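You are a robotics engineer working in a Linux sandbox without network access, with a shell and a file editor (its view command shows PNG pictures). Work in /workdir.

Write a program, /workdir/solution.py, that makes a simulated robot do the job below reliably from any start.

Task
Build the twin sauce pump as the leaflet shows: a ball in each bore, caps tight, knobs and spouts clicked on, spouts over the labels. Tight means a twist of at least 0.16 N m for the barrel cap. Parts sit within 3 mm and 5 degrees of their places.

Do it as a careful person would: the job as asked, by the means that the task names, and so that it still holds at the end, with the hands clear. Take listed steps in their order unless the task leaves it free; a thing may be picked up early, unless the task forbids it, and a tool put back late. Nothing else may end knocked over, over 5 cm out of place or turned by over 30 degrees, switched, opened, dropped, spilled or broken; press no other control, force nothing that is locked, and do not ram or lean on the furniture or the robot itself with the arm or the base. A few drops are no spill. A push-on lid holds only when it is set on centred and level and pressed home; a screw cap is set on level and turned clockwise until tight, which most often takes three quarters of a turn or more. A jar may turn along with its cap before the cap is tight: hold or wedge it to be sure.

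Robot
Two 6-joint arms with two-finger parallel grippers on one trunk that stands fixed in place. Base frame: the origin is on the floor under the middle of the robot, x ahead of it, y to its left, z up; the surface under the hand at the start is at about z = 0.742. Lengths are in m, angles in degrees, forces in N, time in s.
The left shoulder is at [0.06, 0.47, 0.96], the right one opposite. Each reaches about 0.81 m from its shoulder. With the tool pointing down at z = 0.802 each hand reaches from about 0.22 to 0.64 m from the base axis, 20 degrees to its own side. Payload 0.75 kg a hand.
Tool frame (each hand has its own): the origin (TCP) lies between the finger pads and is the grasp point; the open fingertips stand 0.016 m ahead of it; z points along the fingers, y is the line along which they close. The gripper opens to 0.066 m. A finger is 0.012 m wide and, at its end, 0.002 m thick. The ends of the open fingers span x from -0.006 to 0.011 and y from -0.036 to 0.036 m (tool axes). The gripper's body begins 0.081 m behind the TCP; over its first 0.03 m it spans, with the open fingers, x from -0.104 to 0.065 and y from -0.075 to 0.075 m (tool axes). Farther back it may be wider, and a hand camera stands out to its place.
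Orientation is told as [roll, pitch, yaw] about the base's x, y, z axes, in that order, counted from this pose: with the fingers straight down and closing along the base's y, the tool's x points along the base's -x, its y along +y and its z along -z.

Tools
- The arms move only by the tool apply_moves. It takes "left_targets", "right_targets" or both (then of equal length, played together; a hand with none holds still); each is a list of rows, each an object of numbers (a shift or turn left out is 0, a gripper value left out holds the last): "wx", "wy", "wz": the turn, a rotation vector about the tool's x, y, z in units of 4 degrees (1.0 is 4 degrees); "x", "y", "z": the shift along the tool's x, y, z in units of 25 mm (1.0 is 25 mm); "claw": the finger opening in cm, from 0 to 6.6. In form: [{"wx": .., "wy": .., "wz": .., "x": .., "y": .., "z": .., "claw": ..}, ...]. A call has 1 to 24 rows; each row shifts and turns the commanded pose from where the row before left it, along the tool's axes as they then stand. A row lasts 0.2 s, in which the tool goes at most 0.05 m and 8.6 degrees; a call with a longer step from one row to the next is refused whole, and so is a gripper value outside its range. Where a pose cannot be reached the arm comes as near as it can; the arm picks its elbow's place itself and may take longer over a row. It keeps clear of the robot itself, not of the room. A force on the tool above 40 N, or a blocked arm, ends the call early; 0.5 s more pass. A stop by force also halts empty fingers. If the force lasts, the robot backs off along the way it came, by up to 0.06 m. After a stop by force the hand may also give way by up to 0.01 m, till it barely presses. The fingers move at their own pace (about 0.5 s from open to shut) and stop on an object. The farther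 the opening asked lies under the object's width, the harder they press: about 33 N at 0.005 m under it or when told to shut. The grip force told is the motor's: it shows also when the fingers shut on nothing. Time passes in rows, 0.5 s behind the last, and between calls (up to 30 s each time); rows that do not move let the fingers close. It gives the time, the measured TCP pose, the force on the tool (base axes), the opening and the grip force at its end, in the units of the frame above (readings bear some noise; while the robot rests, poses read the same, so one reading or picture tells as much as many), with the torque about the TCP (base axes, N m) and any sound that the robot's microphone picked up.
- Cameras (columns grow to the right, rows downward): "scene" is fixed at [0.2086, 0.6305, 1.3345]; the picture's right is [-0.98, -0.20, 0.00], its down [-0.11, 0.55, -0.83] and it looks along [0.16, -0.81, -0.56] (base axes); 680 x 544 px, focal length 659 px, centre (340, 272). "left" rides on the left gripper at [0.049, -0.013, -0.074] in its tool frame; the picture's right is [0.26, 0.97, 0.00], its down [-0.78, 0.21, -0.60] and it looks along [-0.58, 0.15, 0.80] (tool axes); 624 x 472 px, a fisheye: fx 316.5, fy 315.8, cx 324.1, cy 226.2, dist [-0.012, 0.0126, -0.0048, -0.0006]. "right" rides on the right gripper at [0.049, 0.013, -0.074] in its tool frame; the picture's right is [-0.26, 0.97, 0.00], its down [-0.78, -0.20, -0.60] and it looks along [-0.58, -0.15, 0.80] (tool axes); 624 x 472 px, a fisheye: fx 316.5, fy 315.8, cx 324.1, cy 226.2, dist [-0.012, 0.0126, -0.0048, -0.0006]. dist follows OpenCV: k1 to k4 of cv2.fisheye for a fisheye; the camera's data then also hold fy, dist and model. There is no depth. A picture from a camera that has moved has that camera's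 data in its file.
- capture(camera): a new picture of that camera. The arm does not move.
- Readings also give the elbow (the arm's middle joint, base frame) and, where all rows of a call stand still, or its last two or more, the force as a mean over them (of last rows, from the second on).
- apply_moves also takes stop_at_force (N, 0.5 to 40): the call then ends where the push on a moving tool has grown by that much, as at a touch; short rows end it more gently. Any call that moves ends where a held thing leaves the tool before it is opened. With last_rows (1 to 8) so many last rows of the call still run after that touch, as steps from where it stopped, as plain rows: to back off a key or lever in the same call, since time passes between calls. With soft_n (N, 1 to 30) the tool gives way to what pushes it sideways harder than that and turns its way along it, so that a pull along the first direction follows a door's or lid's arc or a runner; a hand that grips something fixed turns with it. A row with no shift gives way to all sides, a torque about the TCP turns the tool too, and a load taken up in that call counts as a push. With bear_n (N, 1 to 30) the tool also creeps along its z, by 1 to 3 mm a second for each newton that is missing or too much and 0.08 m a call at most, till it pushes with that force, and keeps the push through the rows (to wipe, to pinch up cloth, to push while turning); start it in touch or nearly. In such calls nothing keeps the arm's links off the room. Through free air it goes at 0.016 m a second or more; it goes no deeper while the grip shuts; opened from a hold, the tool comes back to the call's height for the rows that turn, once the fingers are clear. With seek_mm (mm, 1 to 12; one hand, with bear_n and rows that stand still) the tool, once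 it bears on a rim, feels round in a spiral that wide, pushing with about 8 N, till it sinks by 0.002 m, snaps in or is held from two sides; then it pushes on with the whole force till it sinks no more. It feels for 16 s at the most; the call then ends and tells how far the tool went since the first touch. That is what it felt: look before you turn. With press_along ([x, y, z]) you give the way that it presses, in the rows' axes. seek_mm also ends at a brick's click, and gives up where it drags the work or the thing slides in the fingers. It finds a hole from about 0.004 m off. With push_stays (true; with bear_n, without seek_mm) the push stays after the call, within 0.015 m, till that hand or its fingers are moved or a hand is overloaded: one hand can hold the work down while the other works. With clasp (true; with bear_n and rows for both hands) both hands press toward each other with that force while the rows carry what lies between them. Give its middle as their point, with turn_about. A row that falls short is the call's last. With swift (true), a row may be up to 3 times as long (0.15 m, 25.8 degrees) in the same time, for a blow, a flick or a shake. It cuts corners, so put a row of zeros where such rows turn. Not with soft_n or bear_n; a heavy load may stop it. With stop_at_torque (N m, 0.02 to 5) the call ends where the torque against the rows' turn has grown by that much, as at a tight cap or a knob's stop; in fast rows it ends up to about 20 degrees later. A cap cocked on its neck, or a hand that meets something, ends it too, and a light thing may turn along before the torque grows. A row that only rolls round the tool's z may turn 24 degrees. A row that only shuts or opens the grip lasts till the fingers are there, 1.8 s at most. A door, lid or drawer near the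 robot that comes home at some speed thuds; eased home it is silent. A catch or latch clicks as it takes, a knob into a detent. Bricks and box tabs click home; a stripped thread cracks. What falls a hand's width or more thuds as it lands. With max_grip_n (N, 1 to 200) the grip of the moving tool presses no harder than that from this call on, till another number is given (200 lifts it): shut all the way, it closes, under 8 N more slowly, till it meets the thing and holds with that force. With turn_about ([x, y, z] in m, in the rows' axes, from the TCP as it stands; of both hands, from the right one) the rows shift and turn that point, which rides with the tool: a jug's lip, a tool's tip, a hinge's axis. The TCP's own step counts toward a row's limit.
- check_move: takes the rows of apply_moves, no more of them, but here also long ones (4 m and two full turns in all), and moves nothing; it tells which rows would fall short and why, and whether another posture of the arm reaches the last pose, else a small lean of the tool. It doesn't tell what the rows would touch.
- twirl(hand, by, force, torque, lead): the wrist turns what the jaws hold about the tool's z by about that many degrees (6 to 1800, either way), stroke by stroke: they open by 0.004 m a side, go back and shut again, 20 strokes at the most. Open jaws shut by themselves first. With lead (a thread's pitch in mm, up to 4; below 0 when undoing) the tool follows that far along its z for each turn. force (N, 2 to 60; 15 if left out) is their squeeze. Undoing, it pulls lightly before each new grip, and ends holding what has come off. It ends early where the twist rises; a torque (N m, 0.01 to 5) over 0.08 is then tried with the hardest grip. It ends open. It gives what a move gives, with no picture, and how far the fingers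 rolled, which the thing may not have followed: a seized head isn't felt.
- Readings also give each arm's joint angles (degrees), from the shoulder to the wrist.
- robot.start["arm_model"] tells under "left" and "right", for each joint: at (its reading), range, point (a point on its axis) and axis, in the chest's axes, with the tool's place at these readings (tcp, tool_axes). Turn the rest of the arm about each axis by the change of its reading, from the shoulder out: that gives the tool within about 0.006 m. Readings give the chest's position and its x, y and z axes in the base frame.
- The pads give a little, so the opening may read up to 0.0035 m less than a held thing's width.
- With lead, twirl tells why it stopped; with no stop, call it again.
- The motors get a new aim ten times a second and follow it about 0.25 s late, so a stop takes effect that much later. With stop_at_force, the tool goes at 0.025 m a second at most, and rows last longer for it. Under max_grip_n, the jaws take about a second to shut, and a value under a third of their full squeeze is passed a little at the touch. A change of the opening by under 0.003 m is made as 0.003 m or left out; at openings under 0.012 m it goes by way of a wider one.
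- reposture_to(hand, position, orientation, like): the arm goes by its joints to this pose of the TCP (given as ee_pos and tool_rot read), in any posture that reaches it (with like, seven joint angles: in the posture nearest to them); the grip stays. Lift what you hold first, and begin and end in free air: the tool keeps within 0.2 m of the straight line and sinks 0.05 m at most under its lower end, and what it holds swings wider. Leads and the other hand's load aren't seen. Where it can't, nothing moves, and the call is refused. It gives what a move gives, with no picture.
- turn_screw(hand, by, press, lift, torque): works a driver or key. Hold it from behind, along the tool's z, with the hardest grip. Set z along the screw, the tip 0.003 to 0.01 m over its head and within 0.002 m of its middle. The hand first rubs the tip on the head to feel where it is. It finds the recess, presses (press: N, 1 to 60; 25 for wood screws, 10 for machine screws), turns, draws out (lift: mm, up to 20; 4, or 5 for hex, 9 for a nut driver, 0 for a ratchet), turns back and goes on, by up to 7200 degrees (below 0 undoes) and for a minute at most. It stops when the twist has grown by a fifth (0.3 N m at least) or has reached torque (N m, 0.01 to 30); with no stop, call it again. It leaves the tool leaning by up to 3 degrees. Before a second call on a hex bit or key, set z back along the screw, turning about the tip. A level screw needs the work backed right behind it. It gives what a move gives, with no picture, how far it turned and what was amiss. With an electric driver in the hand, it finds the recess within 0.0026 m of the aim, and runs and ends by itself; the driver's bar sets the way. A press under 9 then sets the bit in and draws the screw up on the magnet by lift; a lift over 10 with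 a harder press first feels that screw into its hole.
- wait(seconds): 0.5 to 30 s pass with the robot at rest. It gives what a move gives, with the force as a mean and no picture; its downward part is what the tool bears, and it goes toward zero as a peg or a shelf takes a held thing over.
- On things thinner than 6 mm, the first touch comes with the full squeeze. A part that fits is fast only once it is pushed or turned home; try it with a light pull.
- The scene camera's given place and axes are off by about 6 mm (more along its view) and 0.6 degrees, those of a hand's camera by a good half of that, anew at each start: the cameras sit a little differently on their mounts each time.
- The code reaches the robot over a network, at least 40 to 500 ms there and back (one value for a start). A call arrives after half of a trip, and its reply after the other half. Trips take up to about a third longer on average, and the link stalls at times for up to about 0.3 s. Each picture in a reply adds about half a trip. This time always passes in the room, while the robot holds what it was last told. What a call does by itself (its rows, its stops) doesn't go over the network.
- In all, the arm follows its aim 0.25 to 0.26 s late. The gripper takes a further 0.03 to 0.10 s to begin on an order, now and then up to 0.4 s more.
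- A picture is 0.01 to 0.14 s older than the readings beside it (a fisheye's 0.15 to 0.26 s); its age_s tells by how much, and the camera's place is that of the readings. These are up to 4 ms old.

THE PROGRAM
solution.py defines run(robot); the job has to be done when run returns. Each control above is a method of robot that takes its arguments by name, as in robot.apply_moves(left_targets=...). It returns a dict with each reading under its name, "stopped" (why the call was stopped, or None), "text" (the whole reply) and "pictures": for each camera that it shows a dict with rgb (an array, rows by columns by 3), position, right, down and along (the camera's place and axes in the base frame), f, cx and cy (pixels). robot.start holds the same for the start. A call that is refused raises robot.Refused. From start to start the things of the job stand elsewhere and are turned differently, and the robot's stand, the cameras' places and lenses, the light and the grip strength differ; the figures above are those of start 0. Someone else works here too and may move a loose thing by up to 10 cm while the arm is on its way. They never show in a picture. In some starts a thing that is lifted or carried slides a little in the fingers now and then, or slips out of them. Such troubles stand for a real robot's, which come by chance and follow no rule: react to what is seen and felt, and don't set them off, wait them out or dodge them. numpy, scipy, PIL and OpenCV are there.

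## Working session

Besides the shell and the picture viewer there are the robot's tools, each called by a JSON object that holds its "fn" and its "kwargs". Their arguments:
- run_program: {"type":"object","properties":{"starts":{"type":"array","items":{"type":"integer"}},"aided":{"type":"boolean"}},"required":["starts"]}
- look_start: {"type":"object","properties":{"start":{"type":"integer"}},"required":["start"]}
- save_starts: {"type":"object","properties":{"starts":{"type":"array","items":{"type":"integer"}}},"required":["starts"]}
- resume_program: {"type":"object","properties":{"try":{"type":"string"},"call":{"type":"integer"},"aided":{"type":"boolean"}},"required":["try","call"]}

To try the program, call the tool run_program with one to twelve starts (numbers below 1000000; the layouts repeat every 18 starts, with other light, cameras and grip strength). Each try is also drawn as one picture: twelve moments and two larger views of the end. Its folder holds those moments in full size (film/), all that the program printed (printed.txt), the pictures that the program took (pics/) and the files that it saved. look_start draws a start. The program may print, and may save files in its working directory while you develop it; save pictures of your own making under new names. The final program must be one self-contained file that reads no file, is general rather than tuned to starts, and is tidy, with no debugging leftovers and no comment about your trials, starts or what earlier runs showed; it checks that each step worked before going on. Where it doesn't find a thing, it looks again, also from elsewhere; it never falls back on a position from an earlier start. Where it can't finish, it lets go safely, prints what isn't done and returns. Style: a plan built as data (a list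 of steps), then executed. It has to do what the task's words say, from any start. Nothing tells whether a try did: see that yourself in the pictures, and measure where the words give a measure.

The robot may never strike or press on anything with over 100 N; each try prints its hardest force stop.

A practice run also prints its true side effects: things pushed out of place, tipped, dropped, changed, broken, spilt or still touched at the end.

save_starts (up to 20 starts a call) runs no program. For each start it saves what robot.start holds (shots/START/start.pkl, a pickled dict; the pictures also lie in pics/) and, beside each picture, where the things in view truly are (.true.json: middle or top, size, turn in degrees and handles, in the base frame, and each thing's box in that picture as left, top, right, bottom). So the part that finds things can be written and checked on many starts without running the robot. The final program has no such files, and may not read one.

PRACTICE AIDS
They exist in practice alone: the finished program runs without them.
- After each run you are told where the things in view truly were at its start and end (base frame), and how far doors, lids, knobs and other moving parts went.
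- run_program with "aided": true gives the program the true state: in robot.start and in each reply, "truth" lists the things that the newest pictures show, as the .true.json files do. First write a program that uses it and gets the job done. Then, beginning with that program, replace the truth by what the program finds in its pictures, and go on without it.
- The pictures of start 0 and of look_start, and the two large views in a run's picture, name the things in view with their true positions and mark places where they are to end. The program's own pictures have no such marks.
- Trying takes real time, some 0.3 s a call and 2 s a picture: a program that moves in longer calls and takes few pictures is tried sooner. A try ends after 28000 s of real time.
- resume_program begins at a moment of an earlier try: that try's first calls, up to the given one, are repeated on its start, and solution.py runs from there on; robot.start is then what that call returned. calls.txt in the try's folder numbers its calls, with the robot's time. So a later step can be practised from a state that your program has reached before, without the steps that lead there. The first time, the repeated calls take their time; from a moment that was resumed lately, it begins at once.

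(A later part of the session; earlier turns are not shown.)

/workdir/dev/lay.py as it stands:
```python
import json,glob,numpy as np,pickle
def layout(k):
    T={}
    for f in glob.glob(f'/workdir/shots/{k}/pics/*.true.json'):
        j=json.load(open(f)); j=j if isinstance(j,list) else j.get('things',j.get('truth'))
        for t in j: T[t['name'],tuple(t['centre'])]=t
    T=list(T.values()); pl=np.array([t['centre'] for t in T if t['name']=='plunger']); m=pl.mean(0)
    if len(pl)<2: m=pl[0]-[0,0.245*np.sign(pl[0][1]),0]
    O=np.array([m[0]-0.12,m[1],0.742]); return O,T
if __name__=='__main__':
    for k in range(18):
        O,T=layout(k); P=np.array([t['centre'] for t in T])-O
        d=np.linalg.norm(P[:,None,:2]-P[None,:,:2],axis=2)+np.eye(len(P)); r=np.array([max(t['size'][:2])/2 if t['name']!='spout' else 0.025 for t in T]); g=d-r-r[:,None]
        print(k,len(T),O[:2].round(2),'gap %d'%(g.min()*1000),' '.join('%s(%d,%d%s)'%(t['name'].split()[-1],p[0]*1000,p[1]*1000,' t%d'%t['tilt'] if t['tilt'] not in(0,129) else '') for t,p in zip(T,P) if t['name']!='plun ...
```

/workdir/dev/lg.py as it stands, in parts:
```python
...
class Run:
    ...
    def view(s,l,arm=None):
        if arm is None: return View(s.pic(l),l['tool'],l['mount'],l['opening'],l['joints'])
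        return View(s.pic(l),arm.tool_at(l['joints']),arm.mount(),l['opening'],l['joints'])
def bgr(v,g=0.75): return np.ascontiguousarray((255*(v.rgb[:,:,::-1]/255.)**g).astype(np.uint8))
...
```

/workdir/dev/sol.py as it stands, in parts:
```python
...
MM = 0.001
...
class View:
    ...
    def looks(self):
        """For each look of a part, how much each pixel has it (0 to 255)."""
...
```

```bash
cd /workdir/dev && cat s3.py && python3 s3.py 032_start5 1034 1052 | cut -c1-220; python3 s2.py 032_start5 15 16 17 | cut -c1-330 | head -14
```

```text
# per-call trace: python3 s3.py run a b
from lg import *
import sys
R=Run(sys.argv[1]+'/'); a,b=map(int,sys.argv[2:4]); first=R.L['first']
def arm(h):
    r=FR(); r.start=R.L['start']; A=Arm(r,h); A.errors=R.L['snaps'][-1]['arms'][h=='right']['errors']
    if first: A.aim=R.L['snaps'][0]['arms'][h=='right']['aim']
    return A
A={h:arm(h) for h in('left','right')}; load={}
for i,(n,kw,d) in enumerate(R.calls):
    c=first+i+1
    for l in R.looks:
        if l['call']==c: load[l['hand']]=l['load']
    for h in A:
        if h+'_targets' in kw:
            q=A[h]; q.aim=rows_to(q.aim,kw[h+'_targets'])[-1]; q.note(d); J=q.solve(q.aim); T=q.tool; C=q.tool_at(J)
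            if d['stopped']: q.aim=q.read
            if a<=c<=b: print(c,h[0],'.'.join(d['stack'][-2:]),'r%d'%len(kw[h+'_targets']),'hold',placed(T,HOLD)/MM,'cmd-',(placed(C,HOLD)-placed(T,HOLD))/MM,'dq',(J-q.joints)/DEG,'op %.1f'%(q.opening/MM),'F',np.array(d[h+'_ft_force']).round().astype(int),d.get('heard') or '',(d['stopped'] or '')[:60],('q',q.joints/DEG) if len(sys.argv)>4 else '')
1034 l approach.lower r2 hold [ 40.9  51.9 179.4] cmd- [0.  1.4 0.7] dq [ 0.3 -0.6  0.9 -0.5 -0.7  0.3] op 32.3 F [ 4 -3  3]   
1035 l approach.lower r2 hold [ 42.2  53.7 173.7] cmd- [-0.3  1.   1.3] dq [ 0.3 -0.5  0.8 -0.7 -0.5  0.5] op 32.3 F [ 4 -4  2]   
1036 l approach.lower r2 hold [ 42.8  53.6 170.8] cmd- [-0.8  1.2 -0.2] dq [ 0.3 -0.4  0.8 -0.9 -0.5  0.7] op 32.3 F [ 3 -3  4]   
1037 l approach.lower r2 hold [ 42.5  53.7 167.6] cmd- [-0.9  1.2  0.8] dq [ 0.3 -0.3  0.5 -1.  -0.1  0.6] op 32.3 F [ 4 -3  3]   
1038 l slide_on.lower r2 hold [ 41.7  53.1 166.7] cmd- [-0.4  1.8 -1.8] dq [ 0.4 -0.2  0.8 -0.8 -0.5  0.6] op 32.3 F [ 2 -1  4]   
1039 l slide_on.lower r2 hold [ 41.2  53.7 163. ] cmd- [ 0.3  1.5 -1.6] dq [ 0.4 -0.1  0.6 -0.9 -0.5  0.7] op 32.3 F [ 2 -2  3]   
1040 l slide_on.lower r2 hold [ 41.3  53.6 161.9] cmd- [ 0.7  1.4 -1.8] dq [ 0.4 -0.2  0.7 -0.7 -0.7  0.5] op 32.3 F [-3  2  2]   
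1041 l slide_on.lower r2 hold [ 42.3  53.  159.2] cmd- [-0.3  2.  -3. ] dq [ 0.4 -0.2  1.  -0.8 -0.7  0.6] op 32.3 F [ 1 -2  4]   
1042 l slide_on.lower r2 hold [ 42.5  53.1 157.8] cmd- [-0.5  1.9 -3.1] dq [ 0.4 -0.3  1.1 -0.8 -0.8  0.6] op 32.3 F [-3  2  5]   
1044 l press.bear r5 hold [ 41.9  53.9 157.4] cmd- [ -4.5   7.9 -17.7] dq [ 0.5  0.8  1.5 -0.4  0.2  0.6] op 32.3 F [ 2 -3 14]   
1045 l press.bear r5 hold [ 41.4  54.9 157.3] cmd- [ -6.3  10.2 -25.7] dq [ 0.6  1.4  1.8 -0.4  0.3  0.5] op 32.3 F [ 2 -1 16]   
1046 l press.bear r5 hold [ 40.6  55.5 156.3] cmd- [ -7.9  12.9 -32.6] dq [ 0.6  1.8  2.4 -0.1  0.2  0.7] op 32.3 F [-4  4 17] snap, thud  
1047 l press.bear r5 hold [ 42.6  54.1 156.5] cmd- [ 0.3 -0.9  7. ] dq [ 0.2 -1.   0.7 -0.9 -0.8  0.4] op 32.3 F [ 2 -2  2]   
1048 l release.jaws r4 hold [ 42.   54.3 156.6] cmd- [ 0.8 -1.   6.9] dq [ 0.2 -1.   0.7 -0.8 -0.9  0.5] op 43.3 F [-7  6 -3]   
1049 l release.rise r6 hold [ 41.4  52.4 192. ] cmd- [ 1.2 -0.2 20.2] dq [ 0.3 -2.   0.3 -0.8 -0.4  0.1] op 43.3 F [ 4 -2 -5]   
1051 l take.jaws r4 hold [ 41.3  52.2 195.3] cmd- [ 1.3 -0.1 16.9] dq [ 0.3 -1.9  0.7 -0.8 -0.9  0.2] op 63.3 F [-1  0 -5]   
1052 l take.go r21 hold [ -97.7 -104.4   59.8] cmd- [-1.7  0.4 -1.4] dq [ 0.1 -0.3  0.8 -0.5 -1.   0.3] op 63.3 F [ 0 -2  4]   
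111 c986 r 15 take collar m0.88/0.88/0.08/0.06/0.07/0.67 n114 at [ -29.8 -224.1    0. ] tilt 1.8 d(0.7,1.8) err [ 1.1  0.  -0.1] true tilt 0
112 c999 r 15 hover collar m0.67/0.69/0.32/0.65/0.32/0.70/0.69/0.38/0.50/0.27/0.66/0.37 n105 at [ 39.8 -47.1 172.6] tilt 0.8 d(1.0,6.6) err [ 0.7  1.  -0.5] true tilt 1 | pump m0.83 n42 [17.   4.7  0. ] y-0.7 | spring m0.68 n60 at [ 39.9 -46.7  89. ] tilt 0.1 d(2.1,0.1) err [ 0.9  0.3 -2.1] true tilt 0
113 c1011 r 15 slide_on collar m0.60/0.64/0.35/0.63/0.25/0.62/0.62/0.38/0.65/0.23/0.62/0.62 n79 at [ 40.8 -45.2 126.7] tilt 0.7 d(4.1,1.3) err [ 0.7  0.7 -0.4] true tilt 1 | pump m0.78 n82 [16.8  4.6  0.1] y-1.0
114 c1015 r 15 confirm pump m0.91 n43 [16.8  4.5  0. ] y-0.9 | collar m0.71 n99 at [ 39.8 -46.2 127.1] tilt 0.7 d(0.4,0.7) err [-0.2 -0.2 -0. ] true tilt 0
115 c1019 l 16 take knob m0.83/0.83/0.10/0.09/0.09/0.83 n127 at [-115.3   21.6   -0.2] tilt 0.5 d(1.2,0.5) err [-0.4  0.9  0.3] true tilt 0
116 c1031 l 16 hover knob m0.81/0.81/0.22/0.80/0.28/0.82/0.28/0.23/0.82/0.28/0.81/0.34 n117 at [ 38.6  46.9 175.2] tilt 2.1 d(1.3,7.9) err [-0.2  0.5 -0.3] true tilt 2 | pump m0.89 n152 [16.3  3.8 -0. ] y-0.8 | collar m0.73 n102 at [ 41.4  53.8 127.8] tilt 0.9 d(1.1,0.9) err [-0.7 -0.2  0.7] true tilt 0
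117 c1043 l 16 slide_on knob m0.83/0.81/0.29/0.83/0.25/0.82/0.47/0.30/0.81/0.25/0.81/0.32 n117 at [ 42.6  53.2 143.9] tilt 0.3 d(0.1,0.2) err [ 0.5  0.3 -0.6] true tilt 0 | pump m0.87 n182 [16.6  4.  -0.1] y-0.8
118 c1050 l 16 confirm pump m0.93 n159 [16.5  3.8 -0.1] y-0.9 | knob m0.80 n128 at [ 42.6  53.2 142.5] tilt 0.3 d(0.6,0.3) err [0.5 0.5 0. ] true tilt 0
119 c1053 l 17 take knob m0.87/0.87/0.19/0.13/0.11/0.85 n128 at [ -99.8 -106.9    0.2] tilt 0.4 d(0.3,0.4) err [0.1 0.4 0.7] true tilt 0
120 c1068 l 17 hover knob m0.76/0.74/0.33/0.74/0.29/0.74/0.41/0.29/0.74/0.31/0.73/0.30 n112 at [ 40.4 -50.8 178.2] tilt 0.5 d(0.1,0.3) err [ 0.5  0.5 -0.3] true tilt 1 | pump m0.00 n0 [16.5  3.8  0. ] y-0.9 | collar m0.28 n93 at [ 40.6 -47.1 126.7] tilt 0.4 d(0.6,0.4) err [  -1.4 -101.2   -0.4] true tilt 0
121 c1070 l 17 hover knob m0.81/0.82/0.33/0.82/0.28/0.82/0.38/0.22/0.82/0.22/0.81/0.23 n112 at [-101.2 -105.3   32.9] tilt 0.5 d(0.1,0.3) err [-0.1 -0.1  0.4] true tilt 1 | pump m0.63 n169 [15.6  4.1  0.4] y-1.1
122 c1086 l 17 peer pump m0.95 n288 [16.2  4.1  0.1] y-1.0
123 c1087 l 17 confirm pump m0.96 n294 [16.2  4.2  0.1] y-1.0 | collar m0.21 n97 at [ 41.8 -45.2 128. ] tilt 0.3 d(2.0,0.3) err [ -0.2 -99.2   0.9] true tilt 0
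124 c1089 l 17 peer pump m0.95 n87 [16.2  4.3  0. ] y-1.1 | collar m0.32 n92 at [ 40.8 -46.6 127.5] tilt 0.2 d(0.8,0.2) err [  -1.2 -100.6    0.4] true tilt 0
```

```bash
cd /workdir/dev && python3 - <<'EOF'
from lg import *
R=Run('032_start5/'); O,_=lay.layout(5)
for c in (1046,):
    print(R.calls[c-1][2].get('text'))
for l in R.looks:
    if 113<=l['shot']<=126:
        print(l['shot'],l['call'],l['hand'],[(t['name'].split()[-1],((np.array(t['centre'])-O)/MM).round().tolist(),t.get('tilt')) for t in l['truth'] if t['name'].split()[-1] in('collar','spring','plunger')])
ims=[cv2.resize(bgr(R.view(l)),None,fx=0.8,fy=0.8) for l in R.looks if l['shot'] in(114,116,117,118,120,123)]
cv2.imwrite('../tmp/a.png',np.vstack([np.hstack(ims[:3]),np.hstack(ims[3:])]))
EOF
```

```text
time_s: 1934.5
left_ee_pos: [0.5375, 0.1047, 0.9111]
left_tool_rot: [6.2, -18.4, -50.3]
left_ft_force: [-3.6, 3.6, 16.7]
left_mean force: [-0.57, -0.11, 17.82]
left_wrist_torque: [-0.54, -0.06, 0.06]
left_grip_width: 0.0323
left_grasp_force: 33.0
left_joint angles: [38.2, 40.4, 0.0, 59.3, -2.6, 61.1, -10.3]
left_elbow: [0.2479, 0.3221, 1.15]
right_ee_pos: [0.2636, -0.4145, 1.0239]
right_tool_rot: [5.0, 0.4, -1.5]
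right_ft_force: [1.1, 1.0, -0.2]
right_mean force: [1.28, 0.39, 0.01]
right_wrist_torque: [-0.02, -0.04, -0.02]
right_grip_width: 0.0347
right_grasp_force: 0.1
right_joint angles: [10.5, -28.4, 0.0, 124.0, 5.1, 83.8, 11.4]
right_elbow: [-0.0291, -0.4859, 1.2521]
left joints allow a turn about the tool's z of: [160.0, -180.0]
chest position: [-0.0002, -0.0002, 0.9601]
chest axes: [[1.0, 0.0, 0.0002], [0.0, 1.0, 0.0002], [-0.0002, -0.0002, 1.0]]
heard: snap, thud
113 1011 right [('plunger', [41.0, 54.0, 91.0], 0), ('spring', [42.0, 54.0, 109.0], 0), ('collar', [42.0, 54.0, 133.0], 0), ('plunger', [40.0, -46.0, 91.0], 0), ('spring', [39.0, -47.0, 109.0], 1), ('collar', [40.0, -46.0, 133.0], 1)]
114 1015 right [('plunger', [41.0, 54.0, 91.0], 0), ('spring', [42.0, 54.0, 109.0], 0), ('collar', [42.0, 54.0, 133.0], 0), ('plunger', [40.0, -46.0, 91.0], 0), ('spring', [39.0, -47.0, 109.0], 0), ('collar', [40.0, -46.0, 133.0], 0)]
115 1019 left [('plunger', [41.0, 54.0, 91.0], 0), ('spring', [42.0, 54.0, 109.0], 0), ('collar', [42.0, 54.0, 133.0], 0), ('plunger', [40.0, -46.0, 91.0], 0), ('spring', [39.0, -47.0, 109.0], 0), ('collar', [40.0, -46.0, 133.0], 0)]
116 1031 left [('plunger', [41.0, 54.0, 91.0], 0), ('spring', [42.0, 54.0, 109.0], 0), ('collar', [42.0, 54.0, 133.0], 0), ('plunger', [40.0, -46.0, 91.0], 0), ('spring', [39.0, -47.0, 109.0], 0), ('collar', [40.0, -46.0, 133.0], 0)]
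117 1043 left [('plunger', [42.0, 53.0, 91.0], 0), ('spring', [42.0, 54.0, 109.0], 0), ('collar', [42.0, 54.0, 133.0], 0), ('plunger', [40.0, -46.0, 91.0], 0), ('spring', [39.0, -47.0, 109.0], 0), ('collar', [40.0, -46.0, 133.0], 0)]
118 1050 left [('plunger', [42.0, 53.0, 91.0], 0), ('spring', [42.0, 54.0, 109.0], 0), ('collar', [42.0, 54.0, 133.0], 0), ('plunger', [40.0, -46.0, 91.0], 0), ('spring', [41.0, -46.0, 109.0], 0), ('collar', [92.0, -20.0, 6.0], 0)]
119 1053 left [('plunger', [42.0, 53.0, 91.0], 0), ('spring', [42.0, 54.0, 109.0], 0), ('collar', [42.0, 54.0, 133.0], 0), ('plunger', [40.0, -46.0, 91.0], 0), ('spring', [41.0, -46.0, 109.0], 0), ('collar', [92.0, -20.0, 6.0], 0)]
120 1068 left [('plunger', [42.0, 53.0, 91.0], 0), ('spring', [42.0, 54.0, 109.0], 0), ('collar', [42.0, 54.0, 133.0], 0), ('plunger', [40.0, -46.0, 91.0], 0), ('spring', [41.0, -46.0, 109.0], 0), ('collar', [92.0, -20.0, 6.0], 0)]
121 1070 left [('plunger', [42.0, 53.0, 91.0], 0), ('spring', [42.0, 54.0, 109.0], 0), ('collar', [42.0, 54.0, 133.0], 0), ('plunger', [40.0, -46.0, 91.0], 0), ('spring', [41.0, -46.0, 109.0], 0), ('collar', [92.0, -20.0, 6.0], 0)]
122 1086 left [('plunger', [42.0, 53.0, 91.0], 0), ('spring', [42.0, 54.0, 109.0], 0), ('collar', [42.0, 54.0, 133.0], 0), ('plunger', [40.0, -46.0, 91.0], 0), ('spring', [41.0, -46.0, 109.0], 0), ('collar', [92.0, -20.0, 6.0], 0)]
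123 1087 left [('plunger', [42.0, 53.0, 91.0], 0), ('spring', [42.0, 54.0, 109.0], 0), ('collar', [42.0, 54.0, 133.0], 0), ('plunger', [40.0, -46.0, 91.0], 0), ('spring', [41.0, -46.0, 109.0], 0), ('collar', [92.0, -20.0, 6.0], 0)]
124 1089 left [('plunger', [42.0, 53.0, 91.0], 0), ('spring', [42.0, 54.0, 109.0], 0), ('collar', [42.0, 54.0, 133.0], 0), ('plunger', [40.0, -46.0, 91.0], 0), ('spring', [41.0, -46.0, 109.0], 0), ('collar', [92.0, -20.0, 6.0], 0)]
125 1091 left [('plunger', [42.0, 53.0, 91.0], 0), ('spring', [42.0, 54.0, 109.0], 0), ('collar', [42.0, 54.0, 133.0], 0), ('plunger', [40.0, -46.0, 91.0], 0), ('spring', [41.0, -46.0, 109.0], 0), ('collar', [92.0, -20.0, 6.0], 0)]
126 1094 left [('plunger', [42.0, 53.0, 91.0], 0), ('spring', [42.0, 54.0, 109.0], 0), ('collar', [42.0, 54.0, 133.0], 0), ('plunger', [40.0, -46.0, 91.0], 0), ('spring', [41.0, -46.0, 109.0], 0), ('collar', [92.0, -20.0, 6.0], 0)]
```

View /workdir/tmp/a.png

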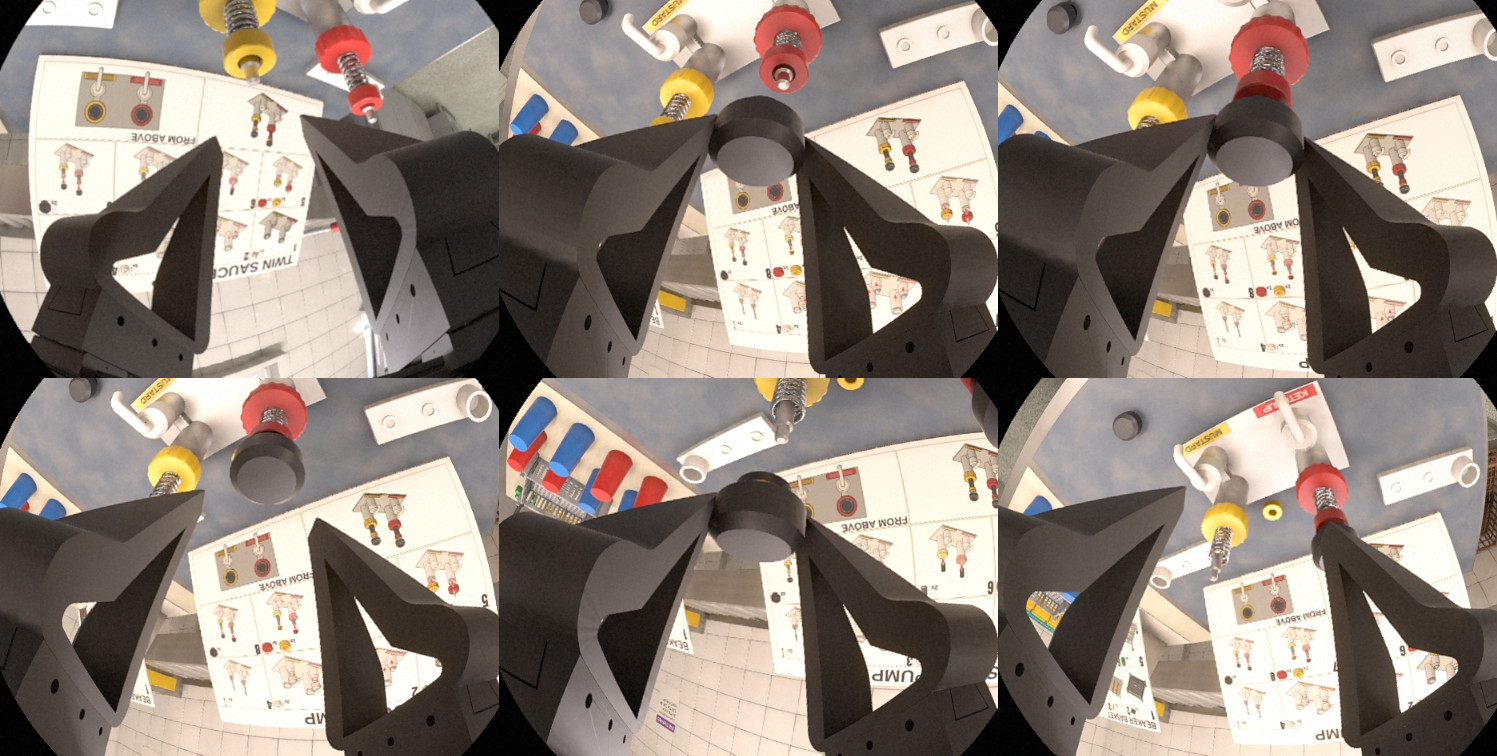

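```bash
cd /workdir/dev && python3 - <<'EOF'
from lg import *
R=Run('030_start6/'); O,_=lay.layout(6)
for l in R.looks:
    if 880<=l['call']<=1000:
        print(l['shot'],l['call'],l['hand'],l['stack'][0],l['tag'],[(t['name'].split()[-1][:3],((np.array(t['centre'])-O)/MM).round().astype(int).tolist(),t.get('tilt')) for t in l['truth'] if t['name'].split()[-1] in('collar','spring','plunger','knob') and t['centre'][1]-O[1]<0])
for i,(n,kw,d) in enumerate(R.calls):
    if 880<i<1000 and d.get('heard'): print(i+1,d['heard'],d['stack'])
print(R.looks[-1]['truth'][0])
EOF
python3 s3.py 030_start6 950 976 | cut -c1-100
```

```text
104 889 left 14 slide_on [('plu', [25, -48, 91], 0), ('spr', [24, -48, 109], 0), ('col', [3, -189, 6], 0), ('kno', [-77, -298, 12], 0)]
105 892 left 14 check [('plu', [25, -48, 91], 0), ('spr', [24, -48, 109], 0), ('col', [3, -189, 6], 0), ('kno', [-77, -298, 12], 0)]
106 896 right 15 take [('plu', [25, -48, 91], 0), ('spr', [24, -48, 109], 0), ('col', [3, -189, 6], 0), ('kno', [-77, -298, 12], 0)]
107 908 right 15 hover [('plu', [25, -48, 91], 0), ('spr', [24, -48, 109], 0), ('col', [31, -50, 183], 1), ('kno', [-77, -298, 12], 0)]
108 920 right 15 slide_on [('plu', [25, -48, 91], 0), ('spr', [24, -48, 109], 0), ('col', [25, -49, 133], 1), ('kno', [-77, -298, 12], 0)]
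109 924 right 15 check [('plu', [25, -48, 91], 0), ('spr', [24, -48, 109], 0), ('col', [25, -49, 133], 0), ('kno', [-77, -298, 12], 0)]
110 928 left 16 take [('plu', [25, -48, 91], 0), ('spr', [24, -48, 109], 0), ('col', [25, -49, 133], 0), ('kno', [84, -31, 12], 0), ('kno', [-77, -298, 12], 0)]
111 932 left 16 peer [('plu', [25, -48, 91], 0), ('spr', [24, -48, 109], 0), ('col', [25, -49, 133], 0), ('kno', [84, -31, 12], 0), ('kno', [-77, -298, 12], 0)]
112 934 left 16 peer [('plu', [25, -48, 91], 0), ('spr', [24, -48, 109], 0), ('col', [25, -49, 133], 0), ('kno', [84, -31, 12], 0), ('kno', [-77, -298, 12], 0)]
113 936 left 16 peer [('plu', [25, -48, 91], 0), ('spr', [24, -48, 109], 0), ('col', [25, -49, 133], 0), ('kno', [84, -31, 12], 0), ('kno', [-77, -298, 12], 0)]
114 938 left 16 peer [('plu', [25, -48, 91], 0), ('spr', [24, -48, 109], 0), ('col', [25, -49, 133], 0), ('kno', [84, -31, 12], 0), ('kno', [-77, -298, 12], 0)]
115 942 left 16 take [('plu', [25, -48, 91], 0), ('spr', [24, -48, 109], 0), ('col', [25, -49, 133], 0), ('kno', [84, -31, 12], 0), ('kno', [-77, -298, 12], 0)]
116 947 left 16 peer [('plu', [25, -48, 91], 0), ('spr', [24, -48, 109], 0), ('col', [25, -49, 133], 0), ('kno', [84, -31, 12], 0), ('kno', [-77, -298, 12], 0)]
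117 949 left 16 peer [('plu', [25, -48, 91], 0), ('spr', [24, -48, 109], 0), ('col', [25, -49, 133], 0), ('kno', [84, -31, 12], 0), ('kno', [-77, -298, 12], 0)]
118 952 right 16 peer [('plu', [25, -48, 91], 0), ('spr', [24, -48, 109], 0), ('col', [25, -49, 133], 0), ('kno', [84, -31, 12], 0), ('kno', [-77, -298, 12], 0)]
119 957 left 16 take [('plu', [25, -48, 91], 0), ('spr', [24, -48, 109], 0), ('col', [25, -49, 133], 0), ('kno', [84, -31, 12], 0), ('kno', [-77, -298, 12], 0)]
120 974 left 16 hover [('plu', [24, -49, 91], 0), ('spr', [23, -48, 109], 0), ('col', [178, -86, 6], 180), ('kno', [-77, -298, 12], 0)]
121 984 left 16 slide_on [('plu', [24, -49, 91], 0), ('spr', [23, -48, 109], 0), ('col', [178, -86, 6], 180), ('kno', [-77, -298, 12], 0)]
122 991 left 16 check [('plu', [24, -49, 91], 0), ('spr', [23, -47, 109], 0), ('col', [178, -86, 6], 180), ('kno', [-77, -298, 12], 0)]
123 996 right 17 take [('plu', [24, -49, 91], 0), ('spr', [23, -47, 109], 0), ('col', [178, -86, 6], 180), ('kno', [-77, -298, 12], 0)]
987 snap (16, 'click_on', 'press', 'bear')
{'name': 'valve ball', 'centre': [0.474, 0.111, 0.761], 'size': [0.015, 0.015, 0.015], 'yaw': -11.0, 'tilt': 91, 'foot_top_z': [0.753, 0.769]}
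950 l go.park r13 hold [-174.2  355.5  268.3] cmd- [-1.5  2.4 -3.6] dq [ 0.5 -0.8  1.3  0.1 -1.1  0.
951 r peer.go r17 hold [  45.3 -125.3  135.2] cmd- [-0.1  0.8 -1.1] dq [ 0.1 -0.   0.3 -0.2 -0.5 -0.
953 l take.jaws r4 hold [-173.5  356.   269.9] cmd- [-2.3  2.  -5.2] dq [ 0.3 -0.6  1.5  0.1 -1.1 -0
954 r go.park r17 hold [-179.  -479.5  268.7] cmd- [-2.2 -0.6 -0.1] dq [ 0.6 -0.2  0.1 -0.6  0.4  1.
955 l take.go r24 hold [ 74.8 -21.5  78.5] cmd- [ 1.1 -0.7 -5.4] dq [ 0.1 -0.2  1.7 -0.8 -2.2  0.9] 
956 l take.go r4 hold [ 86.2 -25.8  54.1] cmd- [-1.2 -2.3 -5.8] dq [-0.1 -0.5  2.3 -0.9 -2.6  1. ] o
958 l grasp.jaws r4 hold [ 87.8 -27.   54.2] cmd- [-2.8 -1.1 -5.9] dq [-0.1 -0.4  2.2 -1.  -1.9  0.8
959 l grasp.approach r2 hold [ 86.7 -30.9  56.9] cmd- [-2.9 -1.1 -4. ] dq [-0.  -1.   3.1 -1.4 -2.5 
960 l approach.lower r3 hold [ 85.6 -30.9  47.8] cmd- [-3.9  0.2 -8.3] dq [-0.  -0.3  2.3 -1.  -1.7 
961 l approach.lower r3 hold [ 85.3 -29.2  38.2] cmd- [-4.3 -2.  -7.8] dq [-0.3 -0.5  2.8 -1.  -2.5 
962 l approach.lower r2 hold [ 86.9 -31.2  35.6] cmd- [-6.3 -1.7 -9. ] dq [-0.3 -0.3  2.5 -1.  -1.9 
963 l approach.lower r2 hold [ 85.8 -30.2  31.7] cmd- [-6.8 -3.1 -8.1] dq [-0.4 -0.5  2.8 -1.4 -2.3 
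964 l grasp.lower r3 hold [ 84.5 -30.8  21.8] cmd- [-6.2 -3.5 -6.5] dq [-0.5 -0.7  2.9 -1.  -2.5  1.
965 l grasp.lower r2 hold [ 85.4 -31.4  17. ] cmd- [-6.2 -4.2 -6.1] dq [-0.5 -0.4  2.3 -1.1 -2.1  1.
966 l grasp.lower r2 hold [ 86.4 -32.4  15.1] cmd- [-6.6 -4.3 -6.1] dq [-0.5 -0.6  2.7 -1.4 -2.4  1.
967 l grasp.lower r2 hold [ 86.9 -32.7  15.1] cmd- [-7.7 -4.  -7.1] dq [-0.5 -0.4  2.6 -1.4 -2.   1.
968 l grasp.lower r2 hold [ 86.1 -32.5  11.9] cmd- [-7.  -4.1 -6.1] dq [-0.5 -0.7  3.  -1.4 -2.5  1.
969 l shut.jaws r4 hold [ 85.8 -34.4  11.8] cmd- [-6.6 -2.3 -6. ] dq [-0.4 -0.7  2.8 -1.1 -2.   1.3]
970 l take.rise r8 hold [ 80.6 -34.6  59.3] cmd- [ 2.3 -3.5 17.3] dq [-0.  -2.7  2.5 -0.9 -2.1  1.3]
971 l take.rise r2 hold [ 82.1 -35.6  72. ] cmd- [ 0.9 -2.3 12. ] dq [ 0.  -2.5  3.2 -1.1 -2.6  1.5]
972 l hover.go r24 hold [ 19.2  48.5 189. ] cmd- [ -2.5   0.3 -11. ] dq [-0.1  0.4  1.6 -0.3 -1.8 -0
973 l hover.go r1 hold [ 19.1  48.6 188.7] cmd- [ -2.4   0.2 -10.7] dq [-0.1  0.4  1.5 -0.3 -1.8 -0.
975 l slide_on.approach r2 hold [ 21.   52.4 188.3] cmd- [-0.2 -1.6  2.5] dq [-0.2 -0.7  1.1  0.1 -1
976 l approach.lower r2 hold [ 22.8  50.9 184.6] cmd- [ -2.3  -0.  -10.7] dq [-0.2  0.4  1.5 -0.1 -1
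```

```bash
cd /workdir/dev && python3 s3.py 032_start8 928 992 | cut -c1-170 | grep -v "approach.lower"; python3 s2.py 032_start8 16 17 | cut -c1-300 | head -14
```

```text
929 l slide_on.approach r2 hold [ 22.4 -45.4 190.4] cmd- [-1.8 -1.1  9.9] dq [-0.2 -1.2  0.4  0.2 -0.3 -0.3] op 31.8 F [ 12 -11   0]   
936 l slide_on.lower r2 hold [ 20.4 -45.9 162.1] cmd- [ 0.7  0.8 -7. ] dq [ 0.1  0.7  0.   0.2 -0.3 -0.1] op 31.8 F [ 1 -1  4]   
937 l slide_on.lower r2 hold [ 20.3 -45.9 159. ] cmd- [ 1.5  1.3 -7.2] dq [ 0.1  0.8  0.   0.7 -0.3 -0.6] op 31.8 F [ 1 -1  4]   
938 l slide_on.lower r2 hold [ 20.3 -46.2 155. ] cmd- [ 1.5  1.7 -7.2] dq [ 0.1  0.7  0.1  0.6 -0.4 -0.5] op 31.8 F [ 1 -2  5]   
940 l press.bear r5 hold [ 19.4 -43.6 154.5] cmd- [ -5.3   6.3 -20.4] dq [ 0.   1.5  0.5  0.1  1.1 -0.2] op 31.8 F [ 4 -4  8]   
941 l press.bear r5 hold [ 18.8 -43.2 154.5] cmd- [ -8.4   9.7 -29.4] dq [ 0.1  2.1  1.  -0.1  1.4  0.3] op 31.8 F [ 4 -4 13]   
942 l press.bear r5 hold [ 18.  -42.5 154.4] cmd- [-11.2  13.  -37.8] dq [ 0.1  2.6  1.4 -0.   1.8  0.1] op 31.8 F [ 8 -8 19]   
943 l press.bear r5 hold [ 17.2 -41.7 153.8] cmd- [-14.3  16.2 -45.5] dq [ 0.1  3.1  1.9  0.   1.9 -0.2] op 31.8 F [ 3 -3 18]   
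944 l press.bear r5 hold [ 19.9 -44.8 156.1] cmd- [ 2.9 -1.8  4. ] dq [ 0.1 -0.1 -0.4 -0.1 -0.3  0.1] op 31.8 F [-4  4 -1]   
945 l release.jaws r4 hold [ 19.9 -45.1 156.4] cmd- [ 2.9 -1.5  3.7] dq [ 0.1 -0.1 -0.3 -0.1 -0.4  0.4] op 43.7 F [-2  2 -1]   
946 l release.rise r7 hold [ 20.8 -44.6 194.9] cmd- [ 2.1 -3.  15.1] dq [ 0.1 -1.1 -0.5 -0.5 -0.4  0.7] op 43.7 F [ 1  0 -7]   
948 l press_on_top.go r8 hold [ 21.  -44.4 213.9] cmd- [ 4.  -0.9 -0.9] dq [ 0.2  0.9 -1.4  0.1  0.5  0.1] op 43.7 F [-12  12  -4]   
949 l press_on_top.jaws r4 hold [ 21.7 -44.9 214.5] cmd- [ 3.3 -0.4 -1.5] dq [ 0.2  0.6 -0.8  0.1  0.1  0.1] op 11.5 F [-11  11  -4]   
950 l press_on_top.approach r2 hold [ 21.9 -45.9 213.4] cmd- [ 3.6  0.  -1.4] dq [ 0.4  0.4 -0.3 -0.3 -0.4  0.6] op 11.5 F [-14  11  -5]   
955 l press_on_top.lower r2 hold [ 21.9 -45.1 176.1] cmd- [ 1.5  1.6 -7.9] dq [ 0.2  0.7  0.1  0.2 -0.3 -0.1] op 11.5 F [ 2 -2  4]   
956 l press_on_top.lower r2 hold [ 22.6 -45.4 174.2] cmd- [  0.9   2.  -10. ] dq [ 0.2  0.9  0.2  0.1 -0.2  0. ] op 11.5 F [ 8 -7 11]   
957 l press_on_top.lower r2 hold [ 23.5 -46.1 174. ] cmd- [ -0.1   2.7 -13.8] dq [ 0.1  1.1  0.4  0.2 -0.3 -0. ] op 11.5 F [ 5 -4 13]   
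958 l press_on_top.lower r2 hold [ 23.8 -46.3 174. ] cmd- [ -0.3   2.9 -17.8] dq [ 0.1  1.6  0.4  0.2 -0.3 -0. ] op 11.5 F [ 4 -4 16]   
959 l press_on_top.lower r2 hold [ 21.3 -43.9 174.6] cmd- [ 4.4 -1.9  7.6] dq [ 0.1 -0.3 -0.7  0.2 -0.3 -0.1] op 11.5 F [-5  4 -4]   
960 l press.bear r5 hold [ 18.5 -40.6 172.4] cmd- [ -3.7   4.6 -25. ] dq [ 0.   2.3  0.3  0.2  0.6 -0.1] op 11.5 F [-6  6 13]   
961 l press.bear r5 hold [ 18.7 -40.8 172.3] cmd- [ -7.3   8.4 -36.2] dq [0.1 3.  1.  0.1 0.9 0. ] op 11.5 F [ 7 -7 26]   
962 l press.bear r5 hold [ 18.  -40.1 172.3] cmd- [ -9.3  10.7 -43.4] dq [0.1 3.5 1.4 0.  0.9 0.3] op 11.5 F [ 2 -2 26]   
963 l press.bear r5 hold [ 17.4 -39.6 172.3] cmd- [-10.8  12.3 -48.8] dq [0.1 3.9 1.7 0.  0.9 0.3] op 11.5 F [-4  6 26]   
964 l press.bear r5 hold [ 17.4 -39.4 172.1] cmd- [-12.9  14.4 -53.8] dq [0.1 4.2 2.  0.1 1.1 0.4] op 11.5 F [ 2 -2 32]   
965 l press.bear r5 hold [ 20.9 -43.2 174.2] cmd- [ 2.9 -2.3  2.3] dq [ 0.   0.2 -0.7 -0.  -0.2  0.1] op 11.5 F [-2  1 -2]   
966 l press_on_top.rise r5 hold [ 21.5 -42.8 200.8] cmd- [ 2.1 -3.6 15.6] dq [-0.  -0.9 -1.  -0.3  0.   0.3] op 11.5 F [ 2 -1 -6]   
967 l press_on_top.rise r2 hold [ 20.4 -43.2 204.8] cmd- [ 3.2 -3.1 15.8] dq [ 0.1 -0.8 -1.3 -0.3  0.2  0.4] op 11.5 F [ 2  0 -6]   
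969 l let_go.jaws r4 hold [ 19.7 -44.  206.4] cmd- [ 3.8 -2.3 14.2] dq [ 0.1 -0.7 -1.1 -0.   0.   0.1] op 29.7 F [ 0  0 -6]   
970 l peer.go r8 hold [-49.1  39.2 197.9] cmd- [2.2 1.7 5.1] dq [ 0.3 -0.6 -0.   0.1 -0.1 -0.1] op 29.7 F [10 -9  0]   
973 l press_on_top.go r8 hold [ 19.8 -43.3 210.3] cmd- [ 2.7 -3.4 -1.3] dq [-0.   0.9 -1.2 -0.   0.1  0.2] op 29.7 F [-11  11  -2]   
974 l press_on_top.jaws r4 hold [ 20.7 -44.4 210.2] cmd- [ 1.8 -2.3 -1.2] dq [-0.   0.6 -0.8 -0.1  0.1  0.1] op 11.5 F [-11  10  -2]   
975 l press_on_top.approach r2 hold [ 22.  -46.5 212.2] cmd- [ 1.3 -1.9 -1.6] dq [ 0.   0.3 -0.2 -0.1 -0.4  0.3] op 11.5 F [-11  12  -4]   
980 l press_on_top.lower r2 hold [ 21.  -45.2 176.6] cmd- [ 0.7 -0.1 -7.5] dq [ 0.1  0.8 -0.1 -0.1 -0.3  0.2] op 11.5 F [ 1 -3  4]   
981 l press_on_top.lower r2 hold [ 21.4 -45.9 174.4] cmd- [ 0.3  0.7 -9.3] dq [ 0.1  0.9  0.  -0.1 -0.2  0.2] op 11.5 F [ 3 -3  8]   
982 l press_on_top.lower r2 hold [ 22.2 -46.4 173.9] cmd- [ -0.4   1.4 -12.8] dq [ 0.1  1.1  0.3 -0.2 -0.4  0.3] op 11.5 F [ 5 -4 13]   
983 l press_on_top.lower r2 hold [ 22.8 -47.  173.9] cmd- [ -0.9   2.  -16.9] dq [ 0.1  1.5  0.4 -0.2 -0.3  0.2] op 11.5 F [ 3 -4 16]   
984 l press_on_top.lower r2 hold [ 21.1 -45.7 175.2] cmd- [ 3.1 -1.7  7.1] dq [ 0.1 -0.3 -0.7 -0.1 -0.   0.3] op 11.5 F [ 8 -8 -1]   
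985 l press.bear r5 hold [ 16.9 -41.9 172.5] cmd- [ -2.6   5.4 -25.8] dq [ 0.2  2.3  0.4 -0.   0.3  0.3] op 11.5 F [-3  4 13]   
986 l press.bear r5 hold [ 17.3 -42.1 172.2] cmd- [ -6.3   9.2 -37.5] dq [ 0.3  3.   1.2 -0.2  0.5  0.4] op 11.5 F [ 4 -4 24]   
987 l press.bear r5 hold [ 17.3 -41.9 172.1] cmd- [ -9.1  12.  -44.7] dq [0.2 3.6 1.4 0.1 1.1 0.3] op 11.5 F [ 2 -1 29]   
988 l press.bear r5 hold [ 17.  -41.6 172. ] cmd- [-10.9  13.9 -50. ] dq [0.2 4.  1.6 0.  1.3 0.3] op 11.5 F [ 4 -5 30]   
989 l press.bear r5 hold [ 16.9 -41.5 172.3] cmd- [-13.   16.1 -55.6] dq [0.2 4.4 2.  0.  1.4 0.3] op 11.5 F [ 8 -8 35]   
990 l press.bear r5 hold [ 19.8 -44.7 174.7] cmd- [ 3.5 -1.3  0.6] dq [ 0.2  0.3 -0.6 -0.1 -0.3  0.1] op 11.5 F [-6  6 -1]   
991 l press_on_top.rise r5 hold [ 19.8 -44.6 199.2] cmd- [ 3.5 -2.4 15.5] dq [ 0.1 -0.6 -1.7 -0.   0.7  0.2] op 11.5 F [ 0  0 -6]   
992 l press_on_top.rise r2 hold [ 19.6 -44.8 204.4] cmd- [ 3.4 -2.2 16.2] dq [ 0.1 -0.6 -1.8 -0.1  0.9  0.3] op 11.5 F [ 1  0 -7]   
102 c882 l 16 take knob m0.94/0.94/0.15/0.30/0.35/0.94 n127 at [-167.1  278.2   -0.3] tilt 0.2 d(1.1,0.2) err [-0.1  0.4  0.2] true tilt 0
103 c895 l 16 hover knob m0.86/0.86/0.29/0.86/0.36/0.86/0.46/0.41/0.86/0.30/0.88/0.88 n121 at [ 22.8  59.7 173.6] tilt 1.8 d(2.3,8.1) err [0.8 0.6 0.1] true tilt 2 | pump m0.95 n213 [-3.8  4.4 -0. ] y0.4 | collar m0.78 n69 at [ 21.3  54.5 128.6] tilt 0.8 d(1.7,0.8) err [0.3 0.4 1.5] true tilt 0
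104 c905 l 16 slide_on knob m0.81/0.81/0.44/0.81/0.42/0.81/0.50/0.47/0.81/0.29/0.81/0.35 n121 at [ 20.5  53.9 144.3] tilt 0.3 d(0.1,0.2) err [ 0.5  0.1 -0.2] true tilt 0 | pump m0.95 n219 [-3.8  3.9 -0.1] y0.4
105 c912 l 16 confirm pump m0.94 n215 [-3.6  4.5  0. ] y0.4 | knob m0.94 n126 at [ 21.6  55.1 142.9] tilt 0.1 d(0.7,0.1) err [0.5 0.3 0.4] true tilt 0
106 c915 l 17 take knob m0.86/0.86/0.17/0.12/0.09/0.86 n127 at [-115.  -253.6    0.4] tilt 0.0 d(1.1,0.0) err [-0.   0.7  0.9] true tilt 0
107 c928 l 17 hover knob m0.84/0.83/0.35/0.86/0.29/0.84/0.36/0.38/0.83/0.31/0.85/0.33 n112 at [ 25.4 -40.9 172.8] tilt 0.7 d(4.9,0.4) err [-0.5  1.2 -0.7] true tilt 0 | pump m0.00 n0 [-3.6  4.5  0. ] y0.4 | collar m0.74 n99 at [ 20.9 -44.3 127.3] tilt 0.6 d(1.3,0.6) err [-0.1  0.7  0.2] true tilt 0
108 c939 l 17 slide_on knob m0.80/0.80/0.39/0.80/0.36/0.79/0.42/0.32/0.78/0.29/0.79/0.36 n113 at [ 20.4 -46.1 144.1] tilt 0.8 d(0.3,1.2) err [-0.5  1.  -0.4] true tilt 1 | pump m1.00 n9 [-4.   4.6 -0. ] y0.2
109 c947 l 17 confirm pump m0.00 n0 [-3.6  4.5  0. ] y0.4 | knob m0.84 n121 at [ 22.2 -45.3 143.4] tilt 0.3 d(0.7,0.3) err [ 0.2  1.  -1.1] true tilt 0
110 c968 l 17 confirm pump m0.84 n50 [-4.   4.9 -0. ] y0.3 | knob m0.81 n128 at [ 21.7 -45.6 143.6] tilt 0.2 d(0.7,0.2) err [-0.3  0.6 -0.9] true tilt 0
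111 c971 l 17 peer pump m0.94 n291 [-4.2  4.3  0.1] y0.2
112 c972 l 17 confirm pump m0.95 n288 [-4.2  4.3  0.1] y0.2 | knob m0.87 n76 at [ 20.9 -45.9 144.1] tilt 0.2 d(0.3,0.2) err [-1.1  0.3 -0.4] true tilt 0
113 c993 l 17 confirm pump m1.00 n46 [-4.1  4.4 -0. ] y0.1 | knob m0.79 n129 at [ 21.5 -45.6 143.7] tilt 0.1 d(0.9,0.1) err [ 0.5  0.6 -0.8] true tilt 0
114 c996 l 17 peer pump m0.93 n287 [-4.1  4.6  0.1] y0.2
115 c997 l 17 confirm pump m0.95 n286 [-4.1  4.6  0.1] y0.2 | knob m0.87 n77 at [ 21.2 -45.8 144. ] tilt 0.3 d(0.4,0.3) err [ 0.2  0.5 -0.5] true tilt 0
```

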